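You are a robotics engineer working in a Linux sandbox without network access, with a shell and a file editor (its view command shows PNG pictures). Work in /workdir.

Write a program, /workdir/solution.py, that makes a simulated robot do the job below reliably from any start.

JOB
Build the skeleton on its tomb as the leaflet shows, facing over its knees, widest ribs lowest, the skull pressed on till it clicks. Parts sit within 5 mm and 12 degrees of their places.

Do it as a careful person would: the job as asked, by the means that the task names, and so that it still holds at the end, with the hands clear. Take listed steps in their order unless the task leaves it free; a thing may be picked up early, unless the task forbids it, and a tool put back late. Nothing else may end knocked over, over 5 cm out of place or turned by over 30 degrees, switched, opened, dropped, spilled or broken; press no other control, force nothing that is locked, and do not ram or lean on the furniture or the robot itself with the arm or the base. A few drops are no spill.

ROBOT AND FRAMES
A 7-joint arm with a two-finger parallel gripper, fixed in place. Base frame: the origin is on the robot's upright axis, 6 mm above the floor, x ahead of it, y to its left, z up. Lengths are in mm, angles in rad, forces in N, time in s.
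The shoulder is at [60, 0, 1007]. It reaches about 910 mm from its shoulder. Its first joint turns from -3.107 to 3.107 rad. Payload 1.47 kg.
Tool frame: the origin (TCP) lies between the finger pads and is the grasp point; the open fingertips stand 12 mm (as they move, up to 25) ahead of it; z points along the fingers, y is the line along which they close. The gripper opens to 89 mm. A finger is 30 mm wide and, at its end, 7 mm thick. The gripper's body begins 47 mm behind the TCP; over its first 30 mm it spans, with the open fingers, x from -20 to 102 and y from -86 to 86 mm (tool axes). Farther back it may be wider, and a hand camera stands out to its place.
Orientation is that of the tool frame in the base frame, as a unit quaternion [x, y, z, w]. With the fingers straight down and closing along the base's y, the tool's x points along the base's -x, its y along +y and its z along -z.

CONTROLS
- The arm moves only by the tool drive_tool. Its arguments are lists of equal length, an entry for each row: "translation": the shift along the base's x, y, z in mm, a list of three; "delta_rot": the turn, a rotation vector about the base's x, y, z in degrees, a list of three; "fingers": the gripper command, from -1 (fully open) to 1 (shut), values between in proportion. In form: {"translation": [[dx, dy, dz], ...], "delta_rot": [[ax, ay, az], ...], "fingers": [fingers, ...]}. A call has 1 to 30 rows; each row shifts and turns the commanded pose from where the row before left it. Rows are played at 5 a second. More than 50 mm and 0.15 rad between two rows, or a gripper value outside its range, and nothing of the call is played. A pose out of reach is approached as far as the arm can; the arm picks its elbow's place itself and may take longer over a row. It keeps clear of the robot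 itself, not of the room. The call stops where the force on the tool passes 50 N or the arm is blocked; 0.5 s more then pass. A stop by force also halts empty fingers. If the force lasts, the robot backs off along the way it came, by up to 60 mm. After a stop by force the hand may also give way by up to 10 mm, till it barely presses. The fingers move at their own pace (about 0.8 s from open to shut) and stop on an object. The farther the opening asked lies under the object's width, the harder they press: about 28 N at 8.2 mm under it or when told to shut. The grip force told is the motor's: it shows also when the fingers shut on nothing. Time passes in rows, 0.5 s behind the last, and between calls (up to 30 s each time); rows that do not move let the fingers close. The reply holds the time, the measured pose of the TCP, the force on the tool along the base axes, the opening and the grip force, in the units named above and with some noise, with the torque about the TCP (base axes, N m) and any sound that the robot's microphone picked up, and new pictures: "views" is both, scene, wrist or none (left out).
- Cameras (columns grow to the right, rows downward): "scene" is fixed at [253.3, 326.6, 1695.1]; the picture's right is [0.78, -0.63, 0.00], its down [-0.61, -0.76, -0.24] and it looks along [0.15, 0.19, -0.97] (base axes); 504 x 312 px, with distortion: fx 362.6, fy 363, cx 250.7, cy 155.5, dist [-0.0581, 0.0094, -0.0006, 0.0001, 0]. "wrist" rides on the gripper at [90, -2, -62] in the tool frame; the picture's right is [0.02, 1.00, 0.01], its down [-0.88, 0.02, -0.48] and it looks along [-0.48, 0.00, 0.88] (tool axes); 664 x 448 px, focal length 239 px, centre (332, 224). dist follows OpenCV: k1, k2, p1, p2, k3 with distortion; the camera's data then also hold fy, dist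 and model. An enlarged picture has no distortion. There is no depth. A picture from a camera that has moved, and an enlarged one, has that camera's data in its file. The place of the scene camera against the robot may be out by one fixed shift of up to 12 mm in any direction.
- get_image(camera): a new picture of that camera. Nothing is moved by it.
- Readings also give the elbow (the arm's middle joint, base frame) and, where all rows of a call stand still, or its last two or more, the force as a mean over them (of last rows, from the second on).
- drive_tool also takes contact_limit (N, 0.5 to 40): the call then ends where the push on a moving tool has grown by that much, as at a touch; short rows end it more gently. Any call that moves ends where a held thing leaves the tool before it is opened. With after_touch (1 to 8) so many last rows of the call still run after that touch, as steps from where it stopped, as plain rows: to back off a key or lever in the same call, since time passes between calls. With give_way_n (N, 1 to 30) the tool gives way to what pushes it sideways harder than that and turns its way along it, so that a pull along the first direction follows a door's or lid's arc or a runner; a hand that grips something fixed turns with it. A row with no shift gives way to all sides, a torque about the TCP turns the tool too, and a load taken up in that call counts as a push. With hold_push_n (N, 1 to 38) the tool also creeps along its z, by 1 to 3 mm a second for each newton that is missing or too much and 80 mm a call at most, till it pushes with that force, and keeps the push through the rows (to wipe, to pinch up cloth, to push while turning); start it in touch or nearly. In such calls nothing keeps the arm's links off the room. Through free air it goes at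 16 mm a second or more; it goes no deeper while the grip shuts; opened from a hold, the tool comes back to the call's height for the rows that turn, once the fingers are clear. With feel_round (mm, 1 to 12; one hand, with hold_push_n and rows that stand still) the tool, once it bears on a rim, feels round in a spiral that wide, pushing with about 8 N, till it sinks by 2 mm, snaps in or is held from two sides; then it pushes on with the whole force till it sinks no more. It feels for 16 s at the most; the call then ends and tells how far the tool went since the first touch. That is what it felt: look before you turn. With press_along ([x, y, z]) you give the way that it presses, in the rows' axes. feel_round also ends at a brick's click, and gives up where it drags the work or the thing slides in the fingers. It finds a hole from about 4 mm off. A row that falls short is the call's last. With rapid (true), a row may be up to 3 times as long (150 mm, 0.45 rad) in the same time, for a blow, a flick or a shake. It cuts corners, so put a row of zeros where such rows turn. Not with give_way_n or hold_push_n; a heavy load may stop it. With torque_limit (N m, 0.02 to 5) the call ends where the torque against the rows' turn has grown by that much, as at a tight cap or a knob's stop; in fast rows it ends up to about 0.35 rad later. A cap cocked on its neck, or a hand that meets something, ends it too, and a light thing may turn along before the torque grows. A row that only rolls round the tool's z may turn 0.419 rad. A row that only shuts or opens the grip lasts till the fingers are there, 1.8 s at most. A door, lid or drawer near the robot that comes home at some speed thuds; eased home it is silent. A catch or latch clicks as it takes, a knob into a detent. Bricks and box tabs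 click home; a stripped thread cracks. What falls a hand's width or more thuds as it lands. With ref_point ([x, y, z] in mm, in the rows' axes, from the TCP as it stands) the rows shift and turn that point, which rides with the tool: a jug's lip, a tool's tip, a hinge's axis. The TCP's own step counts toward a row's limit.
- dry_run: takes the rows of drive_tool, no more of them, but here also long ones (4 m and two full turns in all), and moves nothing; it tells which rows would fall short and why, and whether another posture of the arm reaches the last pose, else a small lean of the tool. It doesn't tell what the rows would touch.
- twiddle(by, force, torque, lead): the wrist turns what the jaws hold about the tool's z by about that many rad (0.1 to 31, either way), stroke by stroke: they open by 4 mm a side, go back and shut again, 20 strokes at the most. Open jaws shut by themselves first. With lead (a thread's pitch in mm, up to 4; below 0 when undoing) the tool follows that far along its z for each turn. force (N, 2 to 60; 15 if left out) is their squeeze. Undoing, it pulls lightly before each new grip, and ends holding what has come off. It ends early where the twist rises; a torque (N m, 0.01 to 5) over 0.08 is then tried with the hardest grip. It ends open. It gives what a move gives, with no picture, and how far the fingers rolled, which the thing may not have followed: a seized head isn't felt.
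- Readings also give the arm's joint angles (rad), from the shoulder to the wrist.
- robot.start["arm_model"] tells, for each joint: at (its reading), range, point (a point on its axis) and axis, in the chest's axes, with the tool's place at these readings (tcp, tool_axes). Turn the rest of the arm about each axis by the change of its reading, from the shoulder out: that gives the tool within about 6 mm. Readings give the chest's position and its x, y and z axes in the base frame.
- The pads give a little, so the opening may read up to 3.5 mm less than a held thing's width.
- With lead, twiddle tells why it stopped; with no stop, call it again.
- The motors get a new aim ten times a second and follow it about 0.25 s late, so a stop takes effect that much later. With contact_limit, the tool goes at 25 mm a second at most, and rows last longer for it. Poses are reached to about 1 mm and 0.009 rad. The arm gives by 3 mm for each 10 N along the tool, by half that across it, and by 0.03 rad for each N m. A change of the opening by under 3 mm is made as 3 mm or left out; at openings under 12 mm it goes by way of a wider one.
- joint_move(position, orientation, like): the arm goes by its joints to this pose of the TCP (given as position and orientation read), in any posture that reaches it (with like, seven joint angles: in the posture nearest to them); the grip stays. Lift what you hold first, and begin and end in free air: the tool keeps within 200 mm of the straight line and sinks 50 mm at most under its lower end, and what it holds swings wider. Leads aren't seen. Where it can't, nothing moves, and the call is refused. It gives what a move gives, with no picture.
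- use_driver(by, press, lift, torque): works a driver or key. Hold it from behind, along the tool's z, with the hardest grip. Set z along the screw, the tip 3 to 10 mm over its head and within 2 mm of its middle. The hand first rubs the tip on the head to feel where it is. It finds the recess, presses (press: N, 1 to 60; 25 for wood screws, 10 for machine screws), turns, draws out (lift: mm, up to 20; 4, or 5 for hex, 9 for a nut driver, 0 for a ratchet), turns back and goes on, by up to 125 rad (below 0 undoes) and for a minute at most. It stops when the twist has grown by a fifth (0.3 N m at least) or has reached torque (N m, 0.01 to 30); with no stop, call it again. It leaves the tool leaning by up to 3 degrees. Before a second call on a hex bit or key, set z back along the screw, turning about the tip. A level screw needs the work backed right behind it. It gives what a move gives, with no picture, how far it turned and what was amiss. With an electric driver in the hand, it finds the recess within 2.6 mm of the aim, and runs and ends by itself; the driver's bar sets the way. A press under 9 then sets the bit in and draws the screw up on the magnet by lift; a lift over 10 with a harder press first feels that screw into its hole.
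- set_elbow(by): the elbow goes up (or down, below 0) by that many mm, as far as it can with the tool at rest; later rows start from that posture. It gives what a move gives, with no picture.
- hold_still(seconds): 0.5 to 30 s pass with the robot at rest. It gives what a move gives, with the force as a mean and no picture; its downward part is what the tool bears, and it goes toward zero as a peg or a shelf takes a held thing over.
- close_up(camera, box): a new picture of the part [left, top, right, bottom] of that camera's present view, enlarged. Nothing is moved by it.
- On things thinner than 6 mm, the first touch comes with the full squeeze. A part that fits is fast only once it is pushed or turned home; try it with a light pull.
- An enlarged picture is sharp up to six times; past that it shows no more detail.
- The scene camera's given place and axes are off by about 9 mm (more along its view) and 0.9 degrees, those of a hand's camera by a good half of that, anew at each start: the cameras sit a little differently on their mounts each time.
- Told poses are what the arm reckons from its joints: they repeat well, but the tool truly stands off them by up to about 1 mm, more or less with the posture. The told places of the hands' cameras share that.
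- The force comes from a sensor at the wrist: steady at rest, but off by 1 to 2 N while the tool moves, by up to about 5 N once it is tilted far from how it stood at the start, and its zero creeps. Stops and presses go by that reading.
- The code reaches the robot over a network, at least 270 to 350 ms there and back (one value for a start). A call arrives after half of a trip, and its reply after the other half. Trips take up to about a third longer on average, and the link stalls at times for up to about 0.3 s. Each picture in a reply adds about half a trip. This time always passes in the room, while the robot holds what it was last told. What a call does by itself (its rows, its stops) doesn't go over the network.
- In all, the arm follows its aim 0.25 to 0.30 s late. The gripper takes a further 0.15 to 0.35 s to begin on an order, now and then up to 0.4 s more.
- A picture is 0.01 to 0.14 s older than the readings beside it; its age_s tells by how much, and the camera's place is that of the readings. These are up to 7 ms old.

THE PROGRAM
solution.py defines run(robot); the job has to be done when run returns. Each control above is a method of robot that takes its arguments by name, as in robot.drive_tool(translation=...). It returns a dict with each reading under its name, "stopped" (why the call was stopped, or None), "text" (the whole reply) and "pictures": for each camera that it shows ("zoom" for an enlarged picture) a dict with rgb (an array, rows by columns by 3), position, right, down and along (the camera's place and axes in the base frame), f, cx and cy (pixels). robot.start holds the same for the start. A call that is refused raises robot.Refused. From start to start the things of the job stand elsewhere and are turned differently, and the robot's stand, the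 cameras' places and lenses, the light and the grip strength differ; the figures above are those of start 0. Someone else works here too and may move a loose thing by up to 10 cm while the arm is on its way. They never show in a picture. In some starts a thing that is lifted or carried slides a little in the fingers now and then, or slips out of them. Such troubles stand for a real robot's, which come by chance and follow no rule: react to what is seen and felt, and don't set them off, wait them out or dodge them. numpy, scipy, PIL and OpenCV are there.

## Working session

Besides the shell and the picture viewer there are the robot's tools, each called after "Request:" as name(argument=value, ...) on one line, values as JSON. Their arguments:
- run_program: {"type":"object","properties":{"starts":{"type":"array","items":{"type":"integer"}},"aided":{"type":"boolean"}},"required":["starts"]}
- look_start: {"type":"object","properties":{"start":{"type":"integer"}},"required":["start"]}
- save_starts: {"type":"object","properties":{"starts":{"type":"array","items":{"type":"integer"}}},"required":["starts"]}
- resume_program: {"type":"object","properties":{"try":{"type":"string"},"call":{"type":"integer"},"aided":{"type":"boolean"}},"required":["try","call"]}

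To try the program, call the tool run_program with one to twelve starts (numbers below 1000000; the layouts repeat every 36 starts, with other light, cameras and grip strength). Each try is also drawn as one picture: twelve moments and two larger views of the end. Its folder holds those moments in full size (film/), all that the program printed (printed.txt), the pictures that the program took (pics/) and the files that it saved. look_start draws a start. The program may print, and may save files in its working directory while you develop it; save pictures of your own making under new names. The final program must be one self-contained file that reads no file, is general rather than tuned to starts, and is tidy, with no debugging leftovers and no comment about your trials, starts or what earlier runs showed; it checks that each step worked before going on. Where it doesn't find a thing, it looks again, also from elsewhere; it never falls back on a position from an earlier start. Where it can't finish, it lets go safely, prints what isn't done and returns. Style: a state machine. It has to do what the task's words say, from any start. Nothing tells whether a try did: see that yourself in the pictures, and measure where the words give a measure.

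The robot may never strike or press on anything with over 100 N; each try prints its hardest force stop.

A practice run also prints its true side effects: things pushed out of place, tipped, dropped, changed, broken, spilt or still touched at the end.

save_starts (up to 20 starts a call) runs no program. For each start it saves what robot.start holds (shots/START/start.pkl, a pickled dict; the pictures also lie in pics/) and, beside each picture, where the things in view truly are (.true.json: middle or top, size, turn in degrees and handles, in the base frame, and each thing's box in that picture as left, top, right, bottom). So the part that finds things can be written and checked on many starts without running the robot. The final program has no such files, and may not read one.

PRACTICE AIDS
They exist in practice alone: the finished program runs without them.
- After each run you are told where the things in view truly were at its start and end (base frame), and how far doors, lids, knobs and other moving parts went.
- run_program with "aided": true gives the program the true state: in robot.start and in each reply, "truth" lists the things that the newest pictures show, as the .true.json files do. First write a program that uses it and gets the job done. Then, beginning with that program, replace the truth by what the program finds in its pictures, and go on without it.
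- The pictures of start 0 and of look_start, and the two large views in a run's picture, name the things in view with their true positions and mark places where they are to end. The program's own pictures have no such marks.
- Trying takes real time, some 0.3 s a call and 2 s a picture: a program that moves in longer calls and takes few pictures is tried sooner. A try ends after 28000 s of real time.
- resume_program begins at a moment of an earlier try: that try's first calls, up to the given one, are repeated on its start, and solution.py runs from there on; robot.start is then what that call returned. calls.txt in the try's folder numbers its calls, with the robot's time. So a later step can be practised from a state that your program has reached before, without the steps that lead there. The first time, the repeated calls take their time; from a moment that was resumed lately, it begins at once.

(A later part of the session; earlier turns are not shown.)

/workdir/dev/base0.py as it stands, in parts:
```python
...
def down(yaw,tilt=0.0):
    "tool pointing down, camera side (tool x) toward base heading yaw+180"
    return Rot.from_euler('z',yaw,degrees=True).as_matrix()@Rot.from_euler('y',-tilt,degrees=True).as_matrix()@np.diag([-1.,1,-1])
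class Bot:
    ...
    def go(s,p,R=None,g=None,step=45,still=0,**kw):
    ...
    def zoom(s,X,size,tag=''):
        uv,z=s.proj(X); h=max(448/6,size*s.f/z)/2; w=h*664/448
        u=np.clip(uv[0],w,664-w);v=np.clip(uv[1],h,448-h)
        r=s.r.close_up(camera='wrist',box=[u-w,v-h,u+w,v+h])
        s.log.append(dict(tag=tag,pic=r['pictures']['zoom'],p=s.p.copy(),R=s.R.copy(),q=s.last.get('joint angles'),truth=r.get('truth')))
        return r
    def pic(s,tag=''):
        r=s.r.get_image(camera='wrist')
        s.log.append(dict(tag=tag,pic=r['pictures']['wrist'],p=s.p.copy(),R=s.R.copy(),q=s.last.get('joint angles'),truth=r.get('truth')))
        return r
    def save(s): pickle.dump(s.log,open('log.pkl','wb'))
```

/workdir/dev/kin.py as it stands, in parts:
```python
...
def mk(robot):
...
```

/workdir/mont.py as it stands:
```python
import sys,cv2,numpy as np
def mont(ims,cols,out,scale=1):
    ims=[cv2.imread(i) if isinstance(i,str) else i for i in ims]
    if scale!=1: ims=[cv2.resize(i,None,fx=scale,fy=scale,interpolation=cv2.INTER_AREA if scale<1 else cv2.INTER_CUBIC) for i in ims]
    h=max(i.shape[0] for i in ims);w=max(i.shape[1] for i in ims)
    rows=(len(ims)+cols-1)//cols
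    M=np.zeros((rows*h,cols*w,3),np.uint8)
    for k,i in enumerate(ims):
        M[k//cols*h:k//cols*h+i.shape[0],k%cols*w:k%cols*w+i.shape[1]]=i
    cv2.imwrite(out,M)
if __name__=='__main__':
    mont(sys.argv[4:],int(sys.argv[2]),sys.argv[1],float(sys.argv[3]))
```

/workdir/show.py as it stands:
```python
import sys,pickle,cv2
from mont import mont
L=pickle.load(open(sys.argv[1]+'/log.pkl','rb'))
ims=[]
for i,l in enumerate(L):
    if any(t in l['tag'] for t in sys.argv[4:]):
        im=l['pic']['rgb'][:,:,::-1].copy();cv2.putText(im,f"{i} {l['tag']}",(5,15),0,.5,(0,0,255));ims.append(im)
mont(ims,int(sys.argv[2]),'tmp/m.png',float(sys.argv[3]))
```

View /workdir/tmp/m.png

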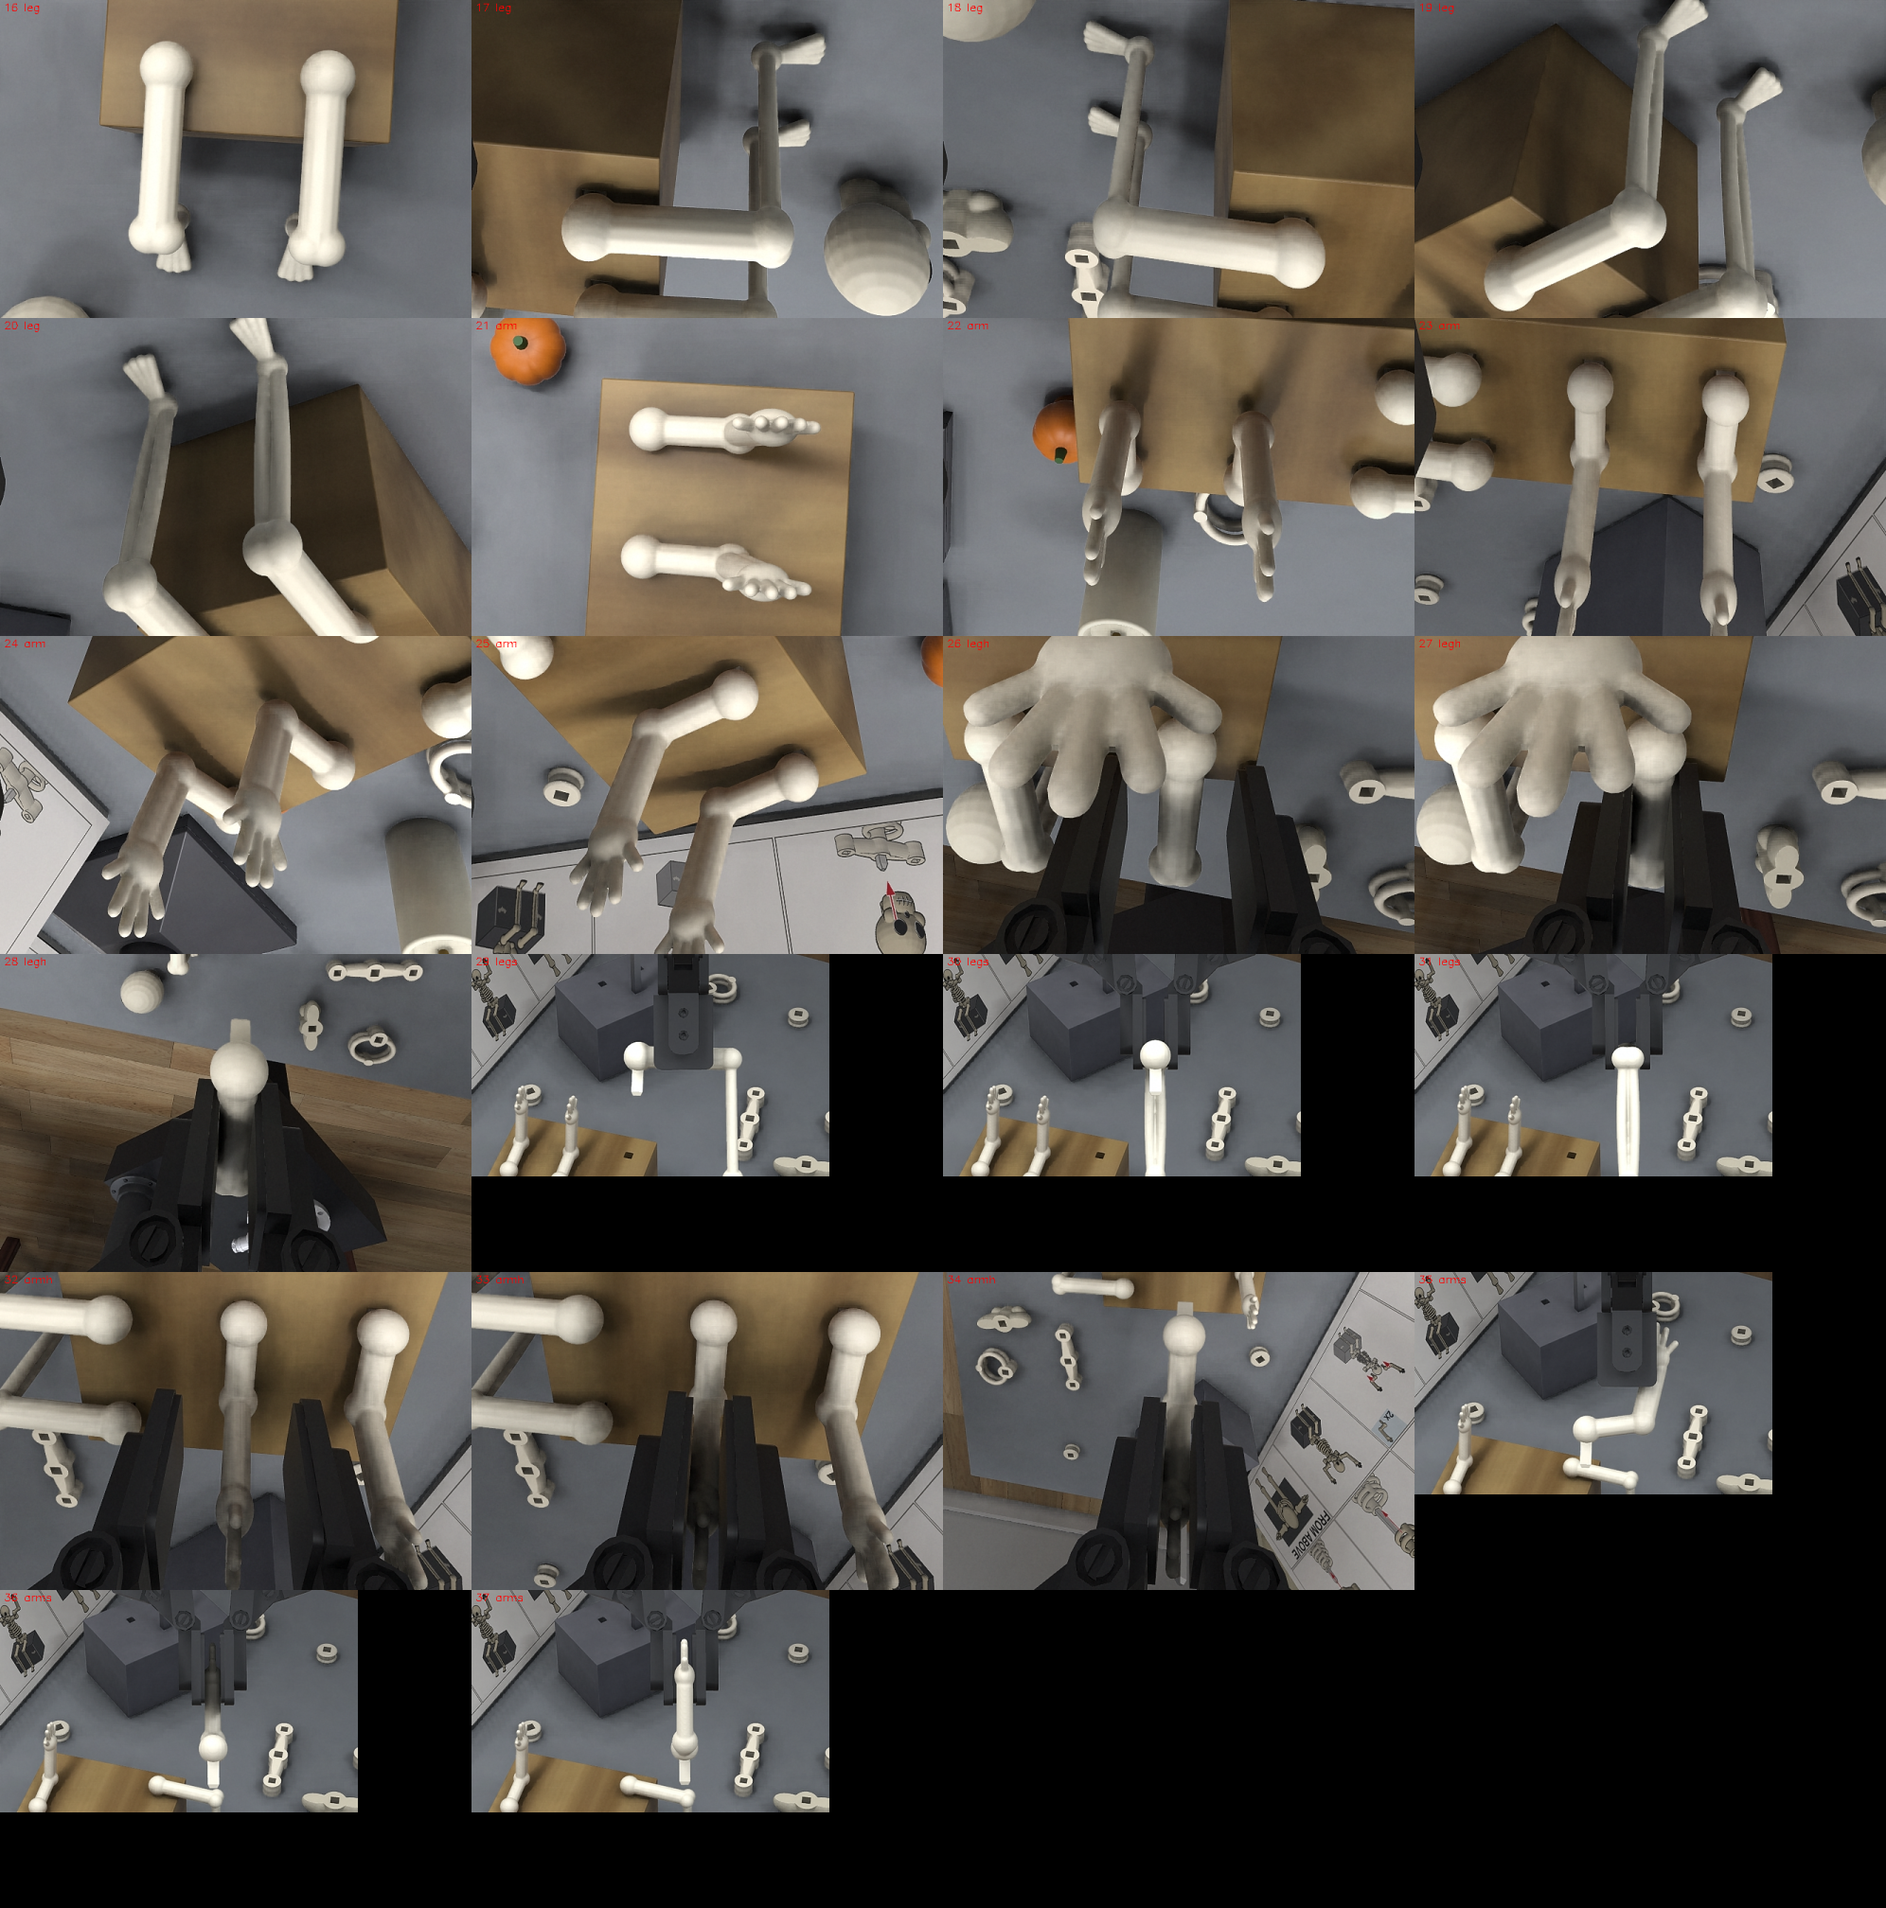

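```bash
cd /workdir; python3 show.py runs/009_start5 4 .7 skull
```

```text
(no output)
```

View /workdir/tmp/m.png

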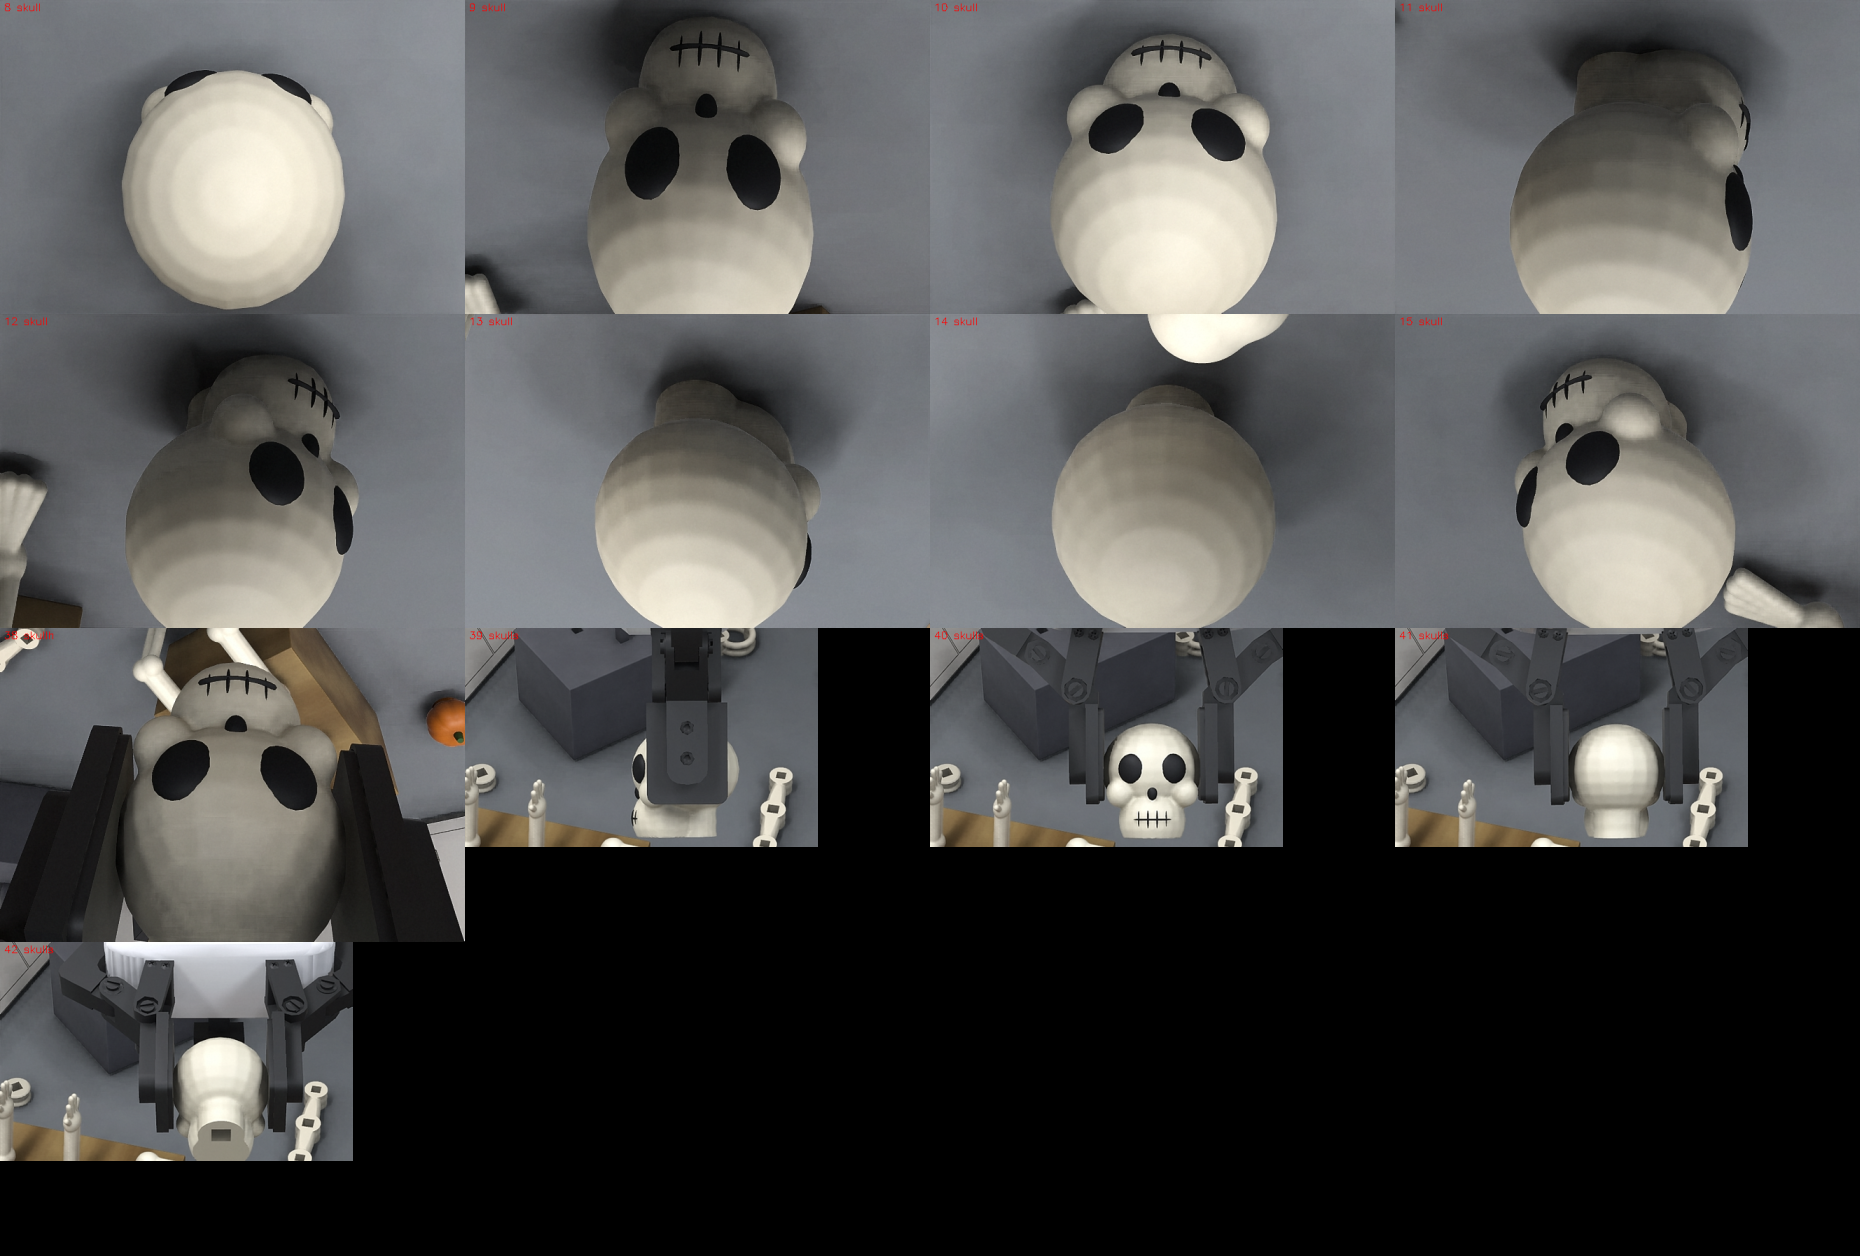

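```bash
cd /workdir; cat > dev/e6.py <<'E'
SURV=[(45,560,180,30),(22,540,180,30),(30,400,100,10),(48,420,60,0),(66,420,270,10),(70,560,180,30),(47,400,180,30),(45,520,290,20)]
def run(robot):
    b,K,jm,szoom,sc=mk(robot)
    X=sc['position']+sc['along']*(sc['position'][2]-740)/-sc['along'][2]-[60,0,0];a0=np.degrees(np.arctan2(X[1],X[0]))
    for az,r,dl,t in SURV:
        az+=(a0+52)/2-46
        a=np.radians(az)
        if jm([60+r*np.cos(a),r*np.sin(a),1030],down(az+dl,-t)):
            b.pic('cal');b.log[-1]['opening']=b.last['opening']
            r=robot.close_up(camera='wrist',box=[152,40,512,283])
            b.log.append(dict(tag='mid',pic=r['pictures']['zoom'],p=b.p.copy(),R=b.R.copy(),truth=r['truth'],opening=b.last['opening']))
    a=np.radians(a0);jm([60+520*np.cos(a),520*np.sin(a),1030],down(a0+180,-45))
    for g in (-1,-.6,-.2,.2,.6,.9):
        b.go(b.p,g=g,still=5);b.zoom(b.p+b.R@[0,0,8],95 if g<0 else 60,'fing');b.log[-1]['opening']=b.last['opening']
    b.save()
E
cat dev/base0.py dev/kin.py dev/e6.py > solution.py
```

```text
(no output)
```

Request:
run_program(starts=[0,1,2], aided=true)

```text
start 0: the program ran to its end; ended at 68 s after 46 calls; force stops 0; side effects: none; picture: runs/010_start0/film.png
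truly, at the start (base frame, mm): stone tomb middle [404.0, 500.0, 820.0], turned -55.0 degrees; pelvis middle [270.0, 467.0, 743.0], turned -118.0 degrees; vertebra middle [485.0, 615.0, 739.0], turned -90.0 degrees; vertebra middle [305.0, 521.0, 739.0], turned -53.0 degrees; wide rib ring middle [216.0, 669.0, 740.0], turned -150.0 degrees; middle rib ring middle [442.0, 313.0, 740.0], turned -125.0 degrees; narrow rib ring middle [564.0, 457.0, 740.0], turned 90.0 degrees; shoulder bone middle [506.0, 586.0, 740.0], turned 27.0 degrees; skeleton leg middle [248.0, 603.0, 777.0], turned -46.0 degrees; skeleton arm middle [315.0, 641.0, 826.0], turned -46.0 degrees; skeleton leg middle [280.0, 569.0, 777.0], turned -46.0 degrees; skeleton arm middle [346.0, 670.0, 826.0], turned -46.0 degrees; skull middle [337.0, 389.0, 756.0], turned 44.0 degrees
truly, at the end (base frame, mm): stone tomb middle [404.0, 500.0, 820.0], turned -55.0 degrees; pelvis middle [270.0, 467.0, 743.0], turned -118.0 degrees; vertebra middle [485.0, 615.0, 739.0], turned -90.0 degrees; vertebra middle [305.0, 521.0, 739.0], turned -53.0 degrees; wide rib ring middle [216.0, 669.0, 740.0], turned -150.0 degrees; middle rib ring middle [442.0, 313.0, 740.0], turned -125.0 degrees; narrow rib ring middle [564.0, 457.0, 740.0], turned 90.0 degrees; shoulder bone middle [506.0, 586.0, 740.0], turned 27.0 degrees; skeleton leg middle [248.0, 603.0, 777.0], turned -46.0 degrees; skeleton arm middle [315.0, 641.0, 826.0], turned -46.0 degrees; skeleton leg middle [280.0, 569.0, 777.0], turned -46.0 degrees; skeleton arm middle [346.0, 670.0, 826.0], turned -46.0 degrees; skull middle [337.0, 389.0, 756.0], turned 44.0 degrees; limb holder middle [317.0, 638.0, 767.0], turned -46.0 degrees

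start 1: the program ran to its end; ended at 63 s after 46 calls; force stops 0; side effects: none; picture: runs/010_start1/film.png
truly, at the start (base frame, mm): stone tomb middle [257.0, 416.0, 831.0], turned -26.0 degrees; pelvis middle [435.0, 271.0, 746.0], turned 153.0 degrees; vertebra middle [447.0, 565.0, 741.0], turned -20.0 degrees; vertebra middle [235.0, 349.0, 741.0], turned 122.0 degrees; wide rib ring middle [539.0, 483.0, 743.0], turned -63.0 degrees; middle rib ring middle [471.0, 403.0, 743.0], turned 92.0 degrees; narrow rib ring middle [331.0, 322.0, 743.0], turned -84.0 degrees; shoulder bone middle [354.0, 515.0, 742.0], turned 61.0 degrees; skeleton leg middle [148.0, 626.0, 783.0], turned -46.0 degrees; skeleton arm middle [223.0, 668.0, 838.0], turned -46.0 degrees; skeleton leg middle [184.0, 589.0, 783.0], turned -46.0 degrees; skeleton arm middle [258.0, 701.0, 838.0], turned -46.0 degrees; skull middle [303.0, 544.0, 760.0], turned -134.0 degrees; limb holder middle [226.0, 665.0, 773.0], turned -46.0 degrees
truly, at the end (base frame, mm): stone tomb middle [257.0, 416.0, 831.0], turned -26.0 degrees; pelvis middle [435.0, 271.0, 746.0], turned 153.0 degrees; vertebra middle [447.0, 565.0, 741.0], turned -20.0 degrees; vertebra middle [235.0, 349.0, 741.0], turned 122.0 degrees; wide rib ring middle [539.0, 483.0, 743.0], turned -63.0 degrees; middle rib ring middle [471.0, 403.0, 743.0], turned 92.0 degrees; narrow rib ring middle [331.0, 322.0, 743.0], turned -84.0 degrees; shoulder bone middle [354.0, 515.0, 742.0], turned 61.0 degrees; skeleton leg middle [148.0, 626.0, 783.0], turned -46.0 degrees; skeleton arm middle [223.0, 668.0, 838.0], turned -46.0 degrees; skeleton leg middle [184.0, 589.0, 783.0], turned -46.0 degrees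; skeleton arm middle [258.0, 701.0, 838.0], turned -46.0 degrees; skull middle [303.0, 544.0, 760.0], turned -134.0 degrees; limb holder middle [226.0, 665.0, 773.0], turned -46.0 degrees; pumpkin knob middle [134.0, 716.0, 750.0], turned -172.0 degrees; skeleton leaflet middle [514.0, 736.0, 862.0], turned -45.0 degrees

start 2: the program ran to its end; ended at 67 s after 46 calls; force stops 0; side effects: none; picture: runs/010_start2/film.png
truly, at the start (base frame, mm): stone tomb middle [643.0, 305.0, 822.0], turned 115.0 degrees; pelvis middle [322.0, 293.0, 740.0], turned -85.0 degrees; vertebra middle [378.0, 208.0, 736.0], turned -139.0 degrees; vertebra middle [484.0, 290.0, 736.0], turned 13.0 degrees; wide rib ring middle [481.0, 104.0, 737.0], turned -108.0 degrees; middle rib ring middle [553.0, 173.0, 737.0], turned 52.0 degrees; narrow rib ring middle [423.0, 180.0, 737.0], turned 141.0 degrees; shoulder bone middle [706.0, 233.0, 737.0], turned -156.0 degrees; skeleton leg middle [307.0, 410.0, 776.0], turned -31.0 degrees; skeleton arm middle [365.0, 468.0, 829.0], turned -31.0 degrees; skeleton leg middle [349.0, 385.0, 776.0], turned -31.0 degrees; skeleton arm middle [388.0, 507.0, 829.0], turned -31.0 degrees; skull middle [411.0, 334.0, 754.0], turned -155.0 degrees; limb holder middle [368.0, 466.0, 766.0], turned -31.0 degrees; pumpkin knob middle [337.0, 606.0, 745.0], turned 147.0 degrees
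truly, at the end (base frame, mm): stone tomb middle [643.0, 305.0, 822.0], turned 115.0 degrees; vertebra middle [378.0, 208.0, 736.0], turned -139.0 degrees; vertebra middle [484.0, 290.0, 736.0], turned 13.0 degrees; wide rib ring middle [481.0, 104.0, 737.0], turned -108.0 degrees; middle rib ring middle [553.0, 173.0, 737.0], turned 52.0 degrees; narrow rib ring middle [423.0, 180.0, 737.0], turned 141.0 degrees; shoulder bone middle [706.0, 233.0, 737.0], turned -156.0 degrees; skeleton leg middle [307.0, 410.0, 776.0], turned -31.0 degrees; skeleton arm middle [365.0, 468.0, 829.0], turned -31.0 degrees; skeleton leg middle [349.0, 385.0, 776.0], turned -31.0 degrees; skeleton arm middle [388.0, 507.0, 829.0], turned -31.0 degrees; skull middle [411.0, 334.0, 754.0], turned -155.0 degrees; limb holder middle [368.0, 466.0, 766.0], turned -31.0 degrees; skeleton leaflet middle [708.0, 525.0, 860.0], turned -52.0 degrees; pumpkin knob middle [337.0, 606.0, 745.0], turned 147.0 degrees
```

```bash
cd /workdir; cat > dev/cal0.py <<'E'
import numpy as np,cv2,pickle,sys,itertools,time
from scipy.spatial.transform import Rotation as Rot
from scipy.optimize import least_squares
def calibrate(pics,freef=False):
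    sift=cv2.SIFT_create(1500,contrastThreshold=0.02,enable_precise_upscale=True)
    F=[]
    for p in pics:
        k,d=sift.detectAndCompute(cv2.cvtColor(p['rgb'],cv2.COLOR_RGB2GRAY),None)
        uv=np.array([x.pt for x in k])+.5
        F.append((np.c_[(uv-[p['cx'],p['cy']])/p['f'],np.ones(len(uv))],d,np.array([x.size for x in k])/p['f']))
    R=np.array([Rot.from_matrix(np.array([p['right'],p['down'],p['along']]).T).as_matrix() for p in pics]);C=np.array([p['position'] for p in pics])
    I=[];J=[];A=[];B=[];S=[]
    bf=cv2.BFMatcher()
    for i,j in itertools.combinations(range(len(pics)),2):
        if np.linalg.norm(C[i]-C[j])<30: continue
        for m,n in bf.knnMatch(F[i][1],F[j][1],k=2):
            if m.distance<.72*n.distance:
                I.append(i);J.append(j);A.append(F[i][0][m.queryIdx]);B.append(F[j][0][m.trainIdx]);S.append(np.hypot(F[i][2][m.queryIdx],F[j][2][m.trainIdx]))
    I,J,A,B,S=map(np.array,(I,J,A,B,S))
    def rays(x,k):
        Rr=R@Rot.from_rotvec(x[:3]/1000).as_matrix();Cc=C+R@x[3:6];s=[1+x[6]/1000,1+x[6]/1000,1] if freef else 1
        a=np.einsum('nij,nj->ni',Rr[I[k]],A[k]*s);b=np.einsum('nij,nj->ni',Rr[J[k]],B[k]*s)
        return Cc[I[k]],a/np.linalg.norm(a,axis=1)[:,None],Cc[J[k]],b/np.linalg.norm(b,axis=1)[:,None]
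    def res(x,k):
        c,a,d,b=rays(x,k);t=d-c
        na=np.cross(t,a);nb=np.cross(t,b)
        return (na*b).sum(1)/np.sqrt((na*na).sum(1)+(nb*nb).sum(1))*1000
    x=np.zeros(7);k=np.arange(len(I));w=1/(0.4+S*40)
    for th,sc in((40,6),(10,2),(4,.6)):
        kk=k[np.abs(res(x,k))<th]
        o=least_squares(lambda x:np.r_[res(x,kk)*w[kk],x/100],x,loss='cauchy',f_scale=sc);x=o.x
    return x,len(k),len(kk),np.median(np.abs(res(x,kk))),np.sqrt(np.diag(np.linalg.inv(o.jac.T@o.jac)))*.6
if __name__=='__main__':
  np.set_printoptions(precision=2,suppress=True,linewidth=200)
  for r in sys.argv[1:]:
    L=pickle.load(open(r+'/log.pkl','rb'))
    for tags,ff in((['cal'],0),(['cal'],1),(['mid'],0),(['cal','mid'],0)):
        P=[l['pic'] for l in L if l['tag'] in tags]
        if P: t=time.time();print(r,tags,*calibrate(P,ff),round(time.time()-t,1))
E
python3 dev/cal0.py runs/007_start4 runs/009_start5 runs/010_*; python3 - <<'E'
import pickle,sys
sys.path.insert(0,'/workdir')
from mont import mont
ims=[]
for s in range(3):
    L=pickle.load(open(f'/workdir/runs/010_start{s}/log.pkl','rb'))
    ims+=[L[i]['pic']['rgb'][:,:,::-1] for i in (0,6,16,20)]
mont(ims,4,'/workdir/tmp/m.png',.75)
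E
```

```text
runs/007_start4 ['cal'] [-6.45 -3.92  3.39  0.28  4.17  2.46  0.  ] 1542 813 0.5517378506002657 [ 0.19  0.14  0.42  0.08  0.09  0.16 60.  ] 0.7
runs/007_start4 ['cal'] [-6.38 -3.96  3.43  0.3   4.19  2.66  0.69] 1542 814 0.5526020278527206 [0.21 0.14 0.42 0.08 0.1  0.26 0.65] 0.6
runs/007_start4 ['cal', 'mid'] [-6.45 -3.92  3.39  0.28  4.17  2.46  0.  ] 1542 813 0.5517378506002657 [ 0.19  0.14  0.42  0.08  0.09  0.16 60.  ] 0.6
runs/009_start5 ['cal'] [-2.2  -9.45  4.86  1.93 -6.35  2.69  0.  ] 1339 744 0.5452783527744024 [ 0.31  0.2   0.22  0.1   0.15  0.26 60.  ] 0.5
runs/009_start5 ['cal'] [-2.41 -9.56  4.85  1.98 -6.44  2.12 -1.86] 1339 742 0.5291653883834972 [0.32 0.22 0.22 0.1  0.15 0.53 1.54] 0.5
runs/009_start5 ['cal', 'mid'] [-2.2  -9.45  4.86  1.93 -6.35  2.69  0.  ] 1339 744 0.5452783527744024 [ 0.31  0.2   0.22  0.1   0.15  0.26 60.  ] 0.5
runs/010_start0 ['cal'] [ 4.81  1.67 -7.63 -1.53 -1.61 -1.95  0.  ] 2407 1372 0.3851659473929311 [ 0.14  0.09  0.16  0.06  0.08  0.2  60.  ] 0.6
runs/010_start0 ['cal'] [ 4.73  1.58 -7.7  -1.48 -1.61 -2.97 -2.58] 2407 1374 0.3781176755977131 [0.12 0.08 0.16 0.06 0.08 0.34 0.68] 0.6
runs/010_start0 ['mid'] [ 4.51  1.76 -8.11 -1.66 -1.79 -1.95  0.  ] 887 363 0.3783944115423133 [ 0.21  0.13  0.23  0.09  0.1   0.36 60.  ] 0.4
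runs/010_start0 ['cal', 'mid'] [ 4.69  1.67 -7.8  -1.55 -1.7  -1.91  0.  ] 4902 2414 0.41608799611388025 [ 0.09  0.06  0.11  0.04  0.05  0.14 60.  ] 1.2
runs/010_start1 ['cal'] [ 2.08  2.57 -6.41 -3.61 -2.65 -0.72  0.  ] 2209 1202 0.4390528138022558 [ 0.14  0.1   0.18  0.06  0.09  0.21 60.  ] 0.6
runs/010_start1 ['cal'] [ 2.07  2.54 -6.41 -3.59 -2.65 -1.16 -1.34] 2209 1201 0.4266938254519482 [0.14 0.1  0.18 0.06 0.09 0.3  0.68] 0.6
runs/010_start1 ['mid'] [ 2.22  2.57 -6.35 -3.55 -2.53 -1.18  0.  ] 1076 406 0.3934310839972676 [ 0.16  0.11  0.18  0.07  0.08  0.33 60.  ] 0.5
runs/010_start1 ['cal', 'mid'] [ 2.18  2.54 -6.25 -3.56 -2.58 -0.81  0.  ] 5268 2444 0.46043720582235287 [ 0.09  0.06  0.1   0.03  0.05  0.13 60.  ] 1.2
runs/010_start2 ['cal'] [ 1.33 -8.18  0.44  0.17  0.42 -9.38  0.  ] 1858 1072 0.4844725957345145 [ 0.2   0.12  0.22  0.07  0.12  0.23 60.  ] 0.5
runs/010_start2 ['cal'] [ 1.28 -8.18  0.44  0.17  0.4  -9.6  -0.7 ] 1858 1073 0.47710492666961146 [0.22 0.12 0.22 0.07 0.12 0.42 1.1 ] 0.5
runs/010_start2 ['mid'] [ 1.74 -8.65 -0.01  0.39  0.49 -9.08  0.  ] 649 288 0.30987415024744386 [ 0.35  0.18  0.32  0.09  0.15  0.35 60.  ] 0.4
runs/010_start2 ['cal', 'mid'] [ 1.42 -8.44  0.35  0.29  0.43 -9.36  0.  ] 3947 2082 0.5051431993814027 [ 0.14  0.08  0.15  0.05  0.07  0.15 60.  ] 1.0
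```

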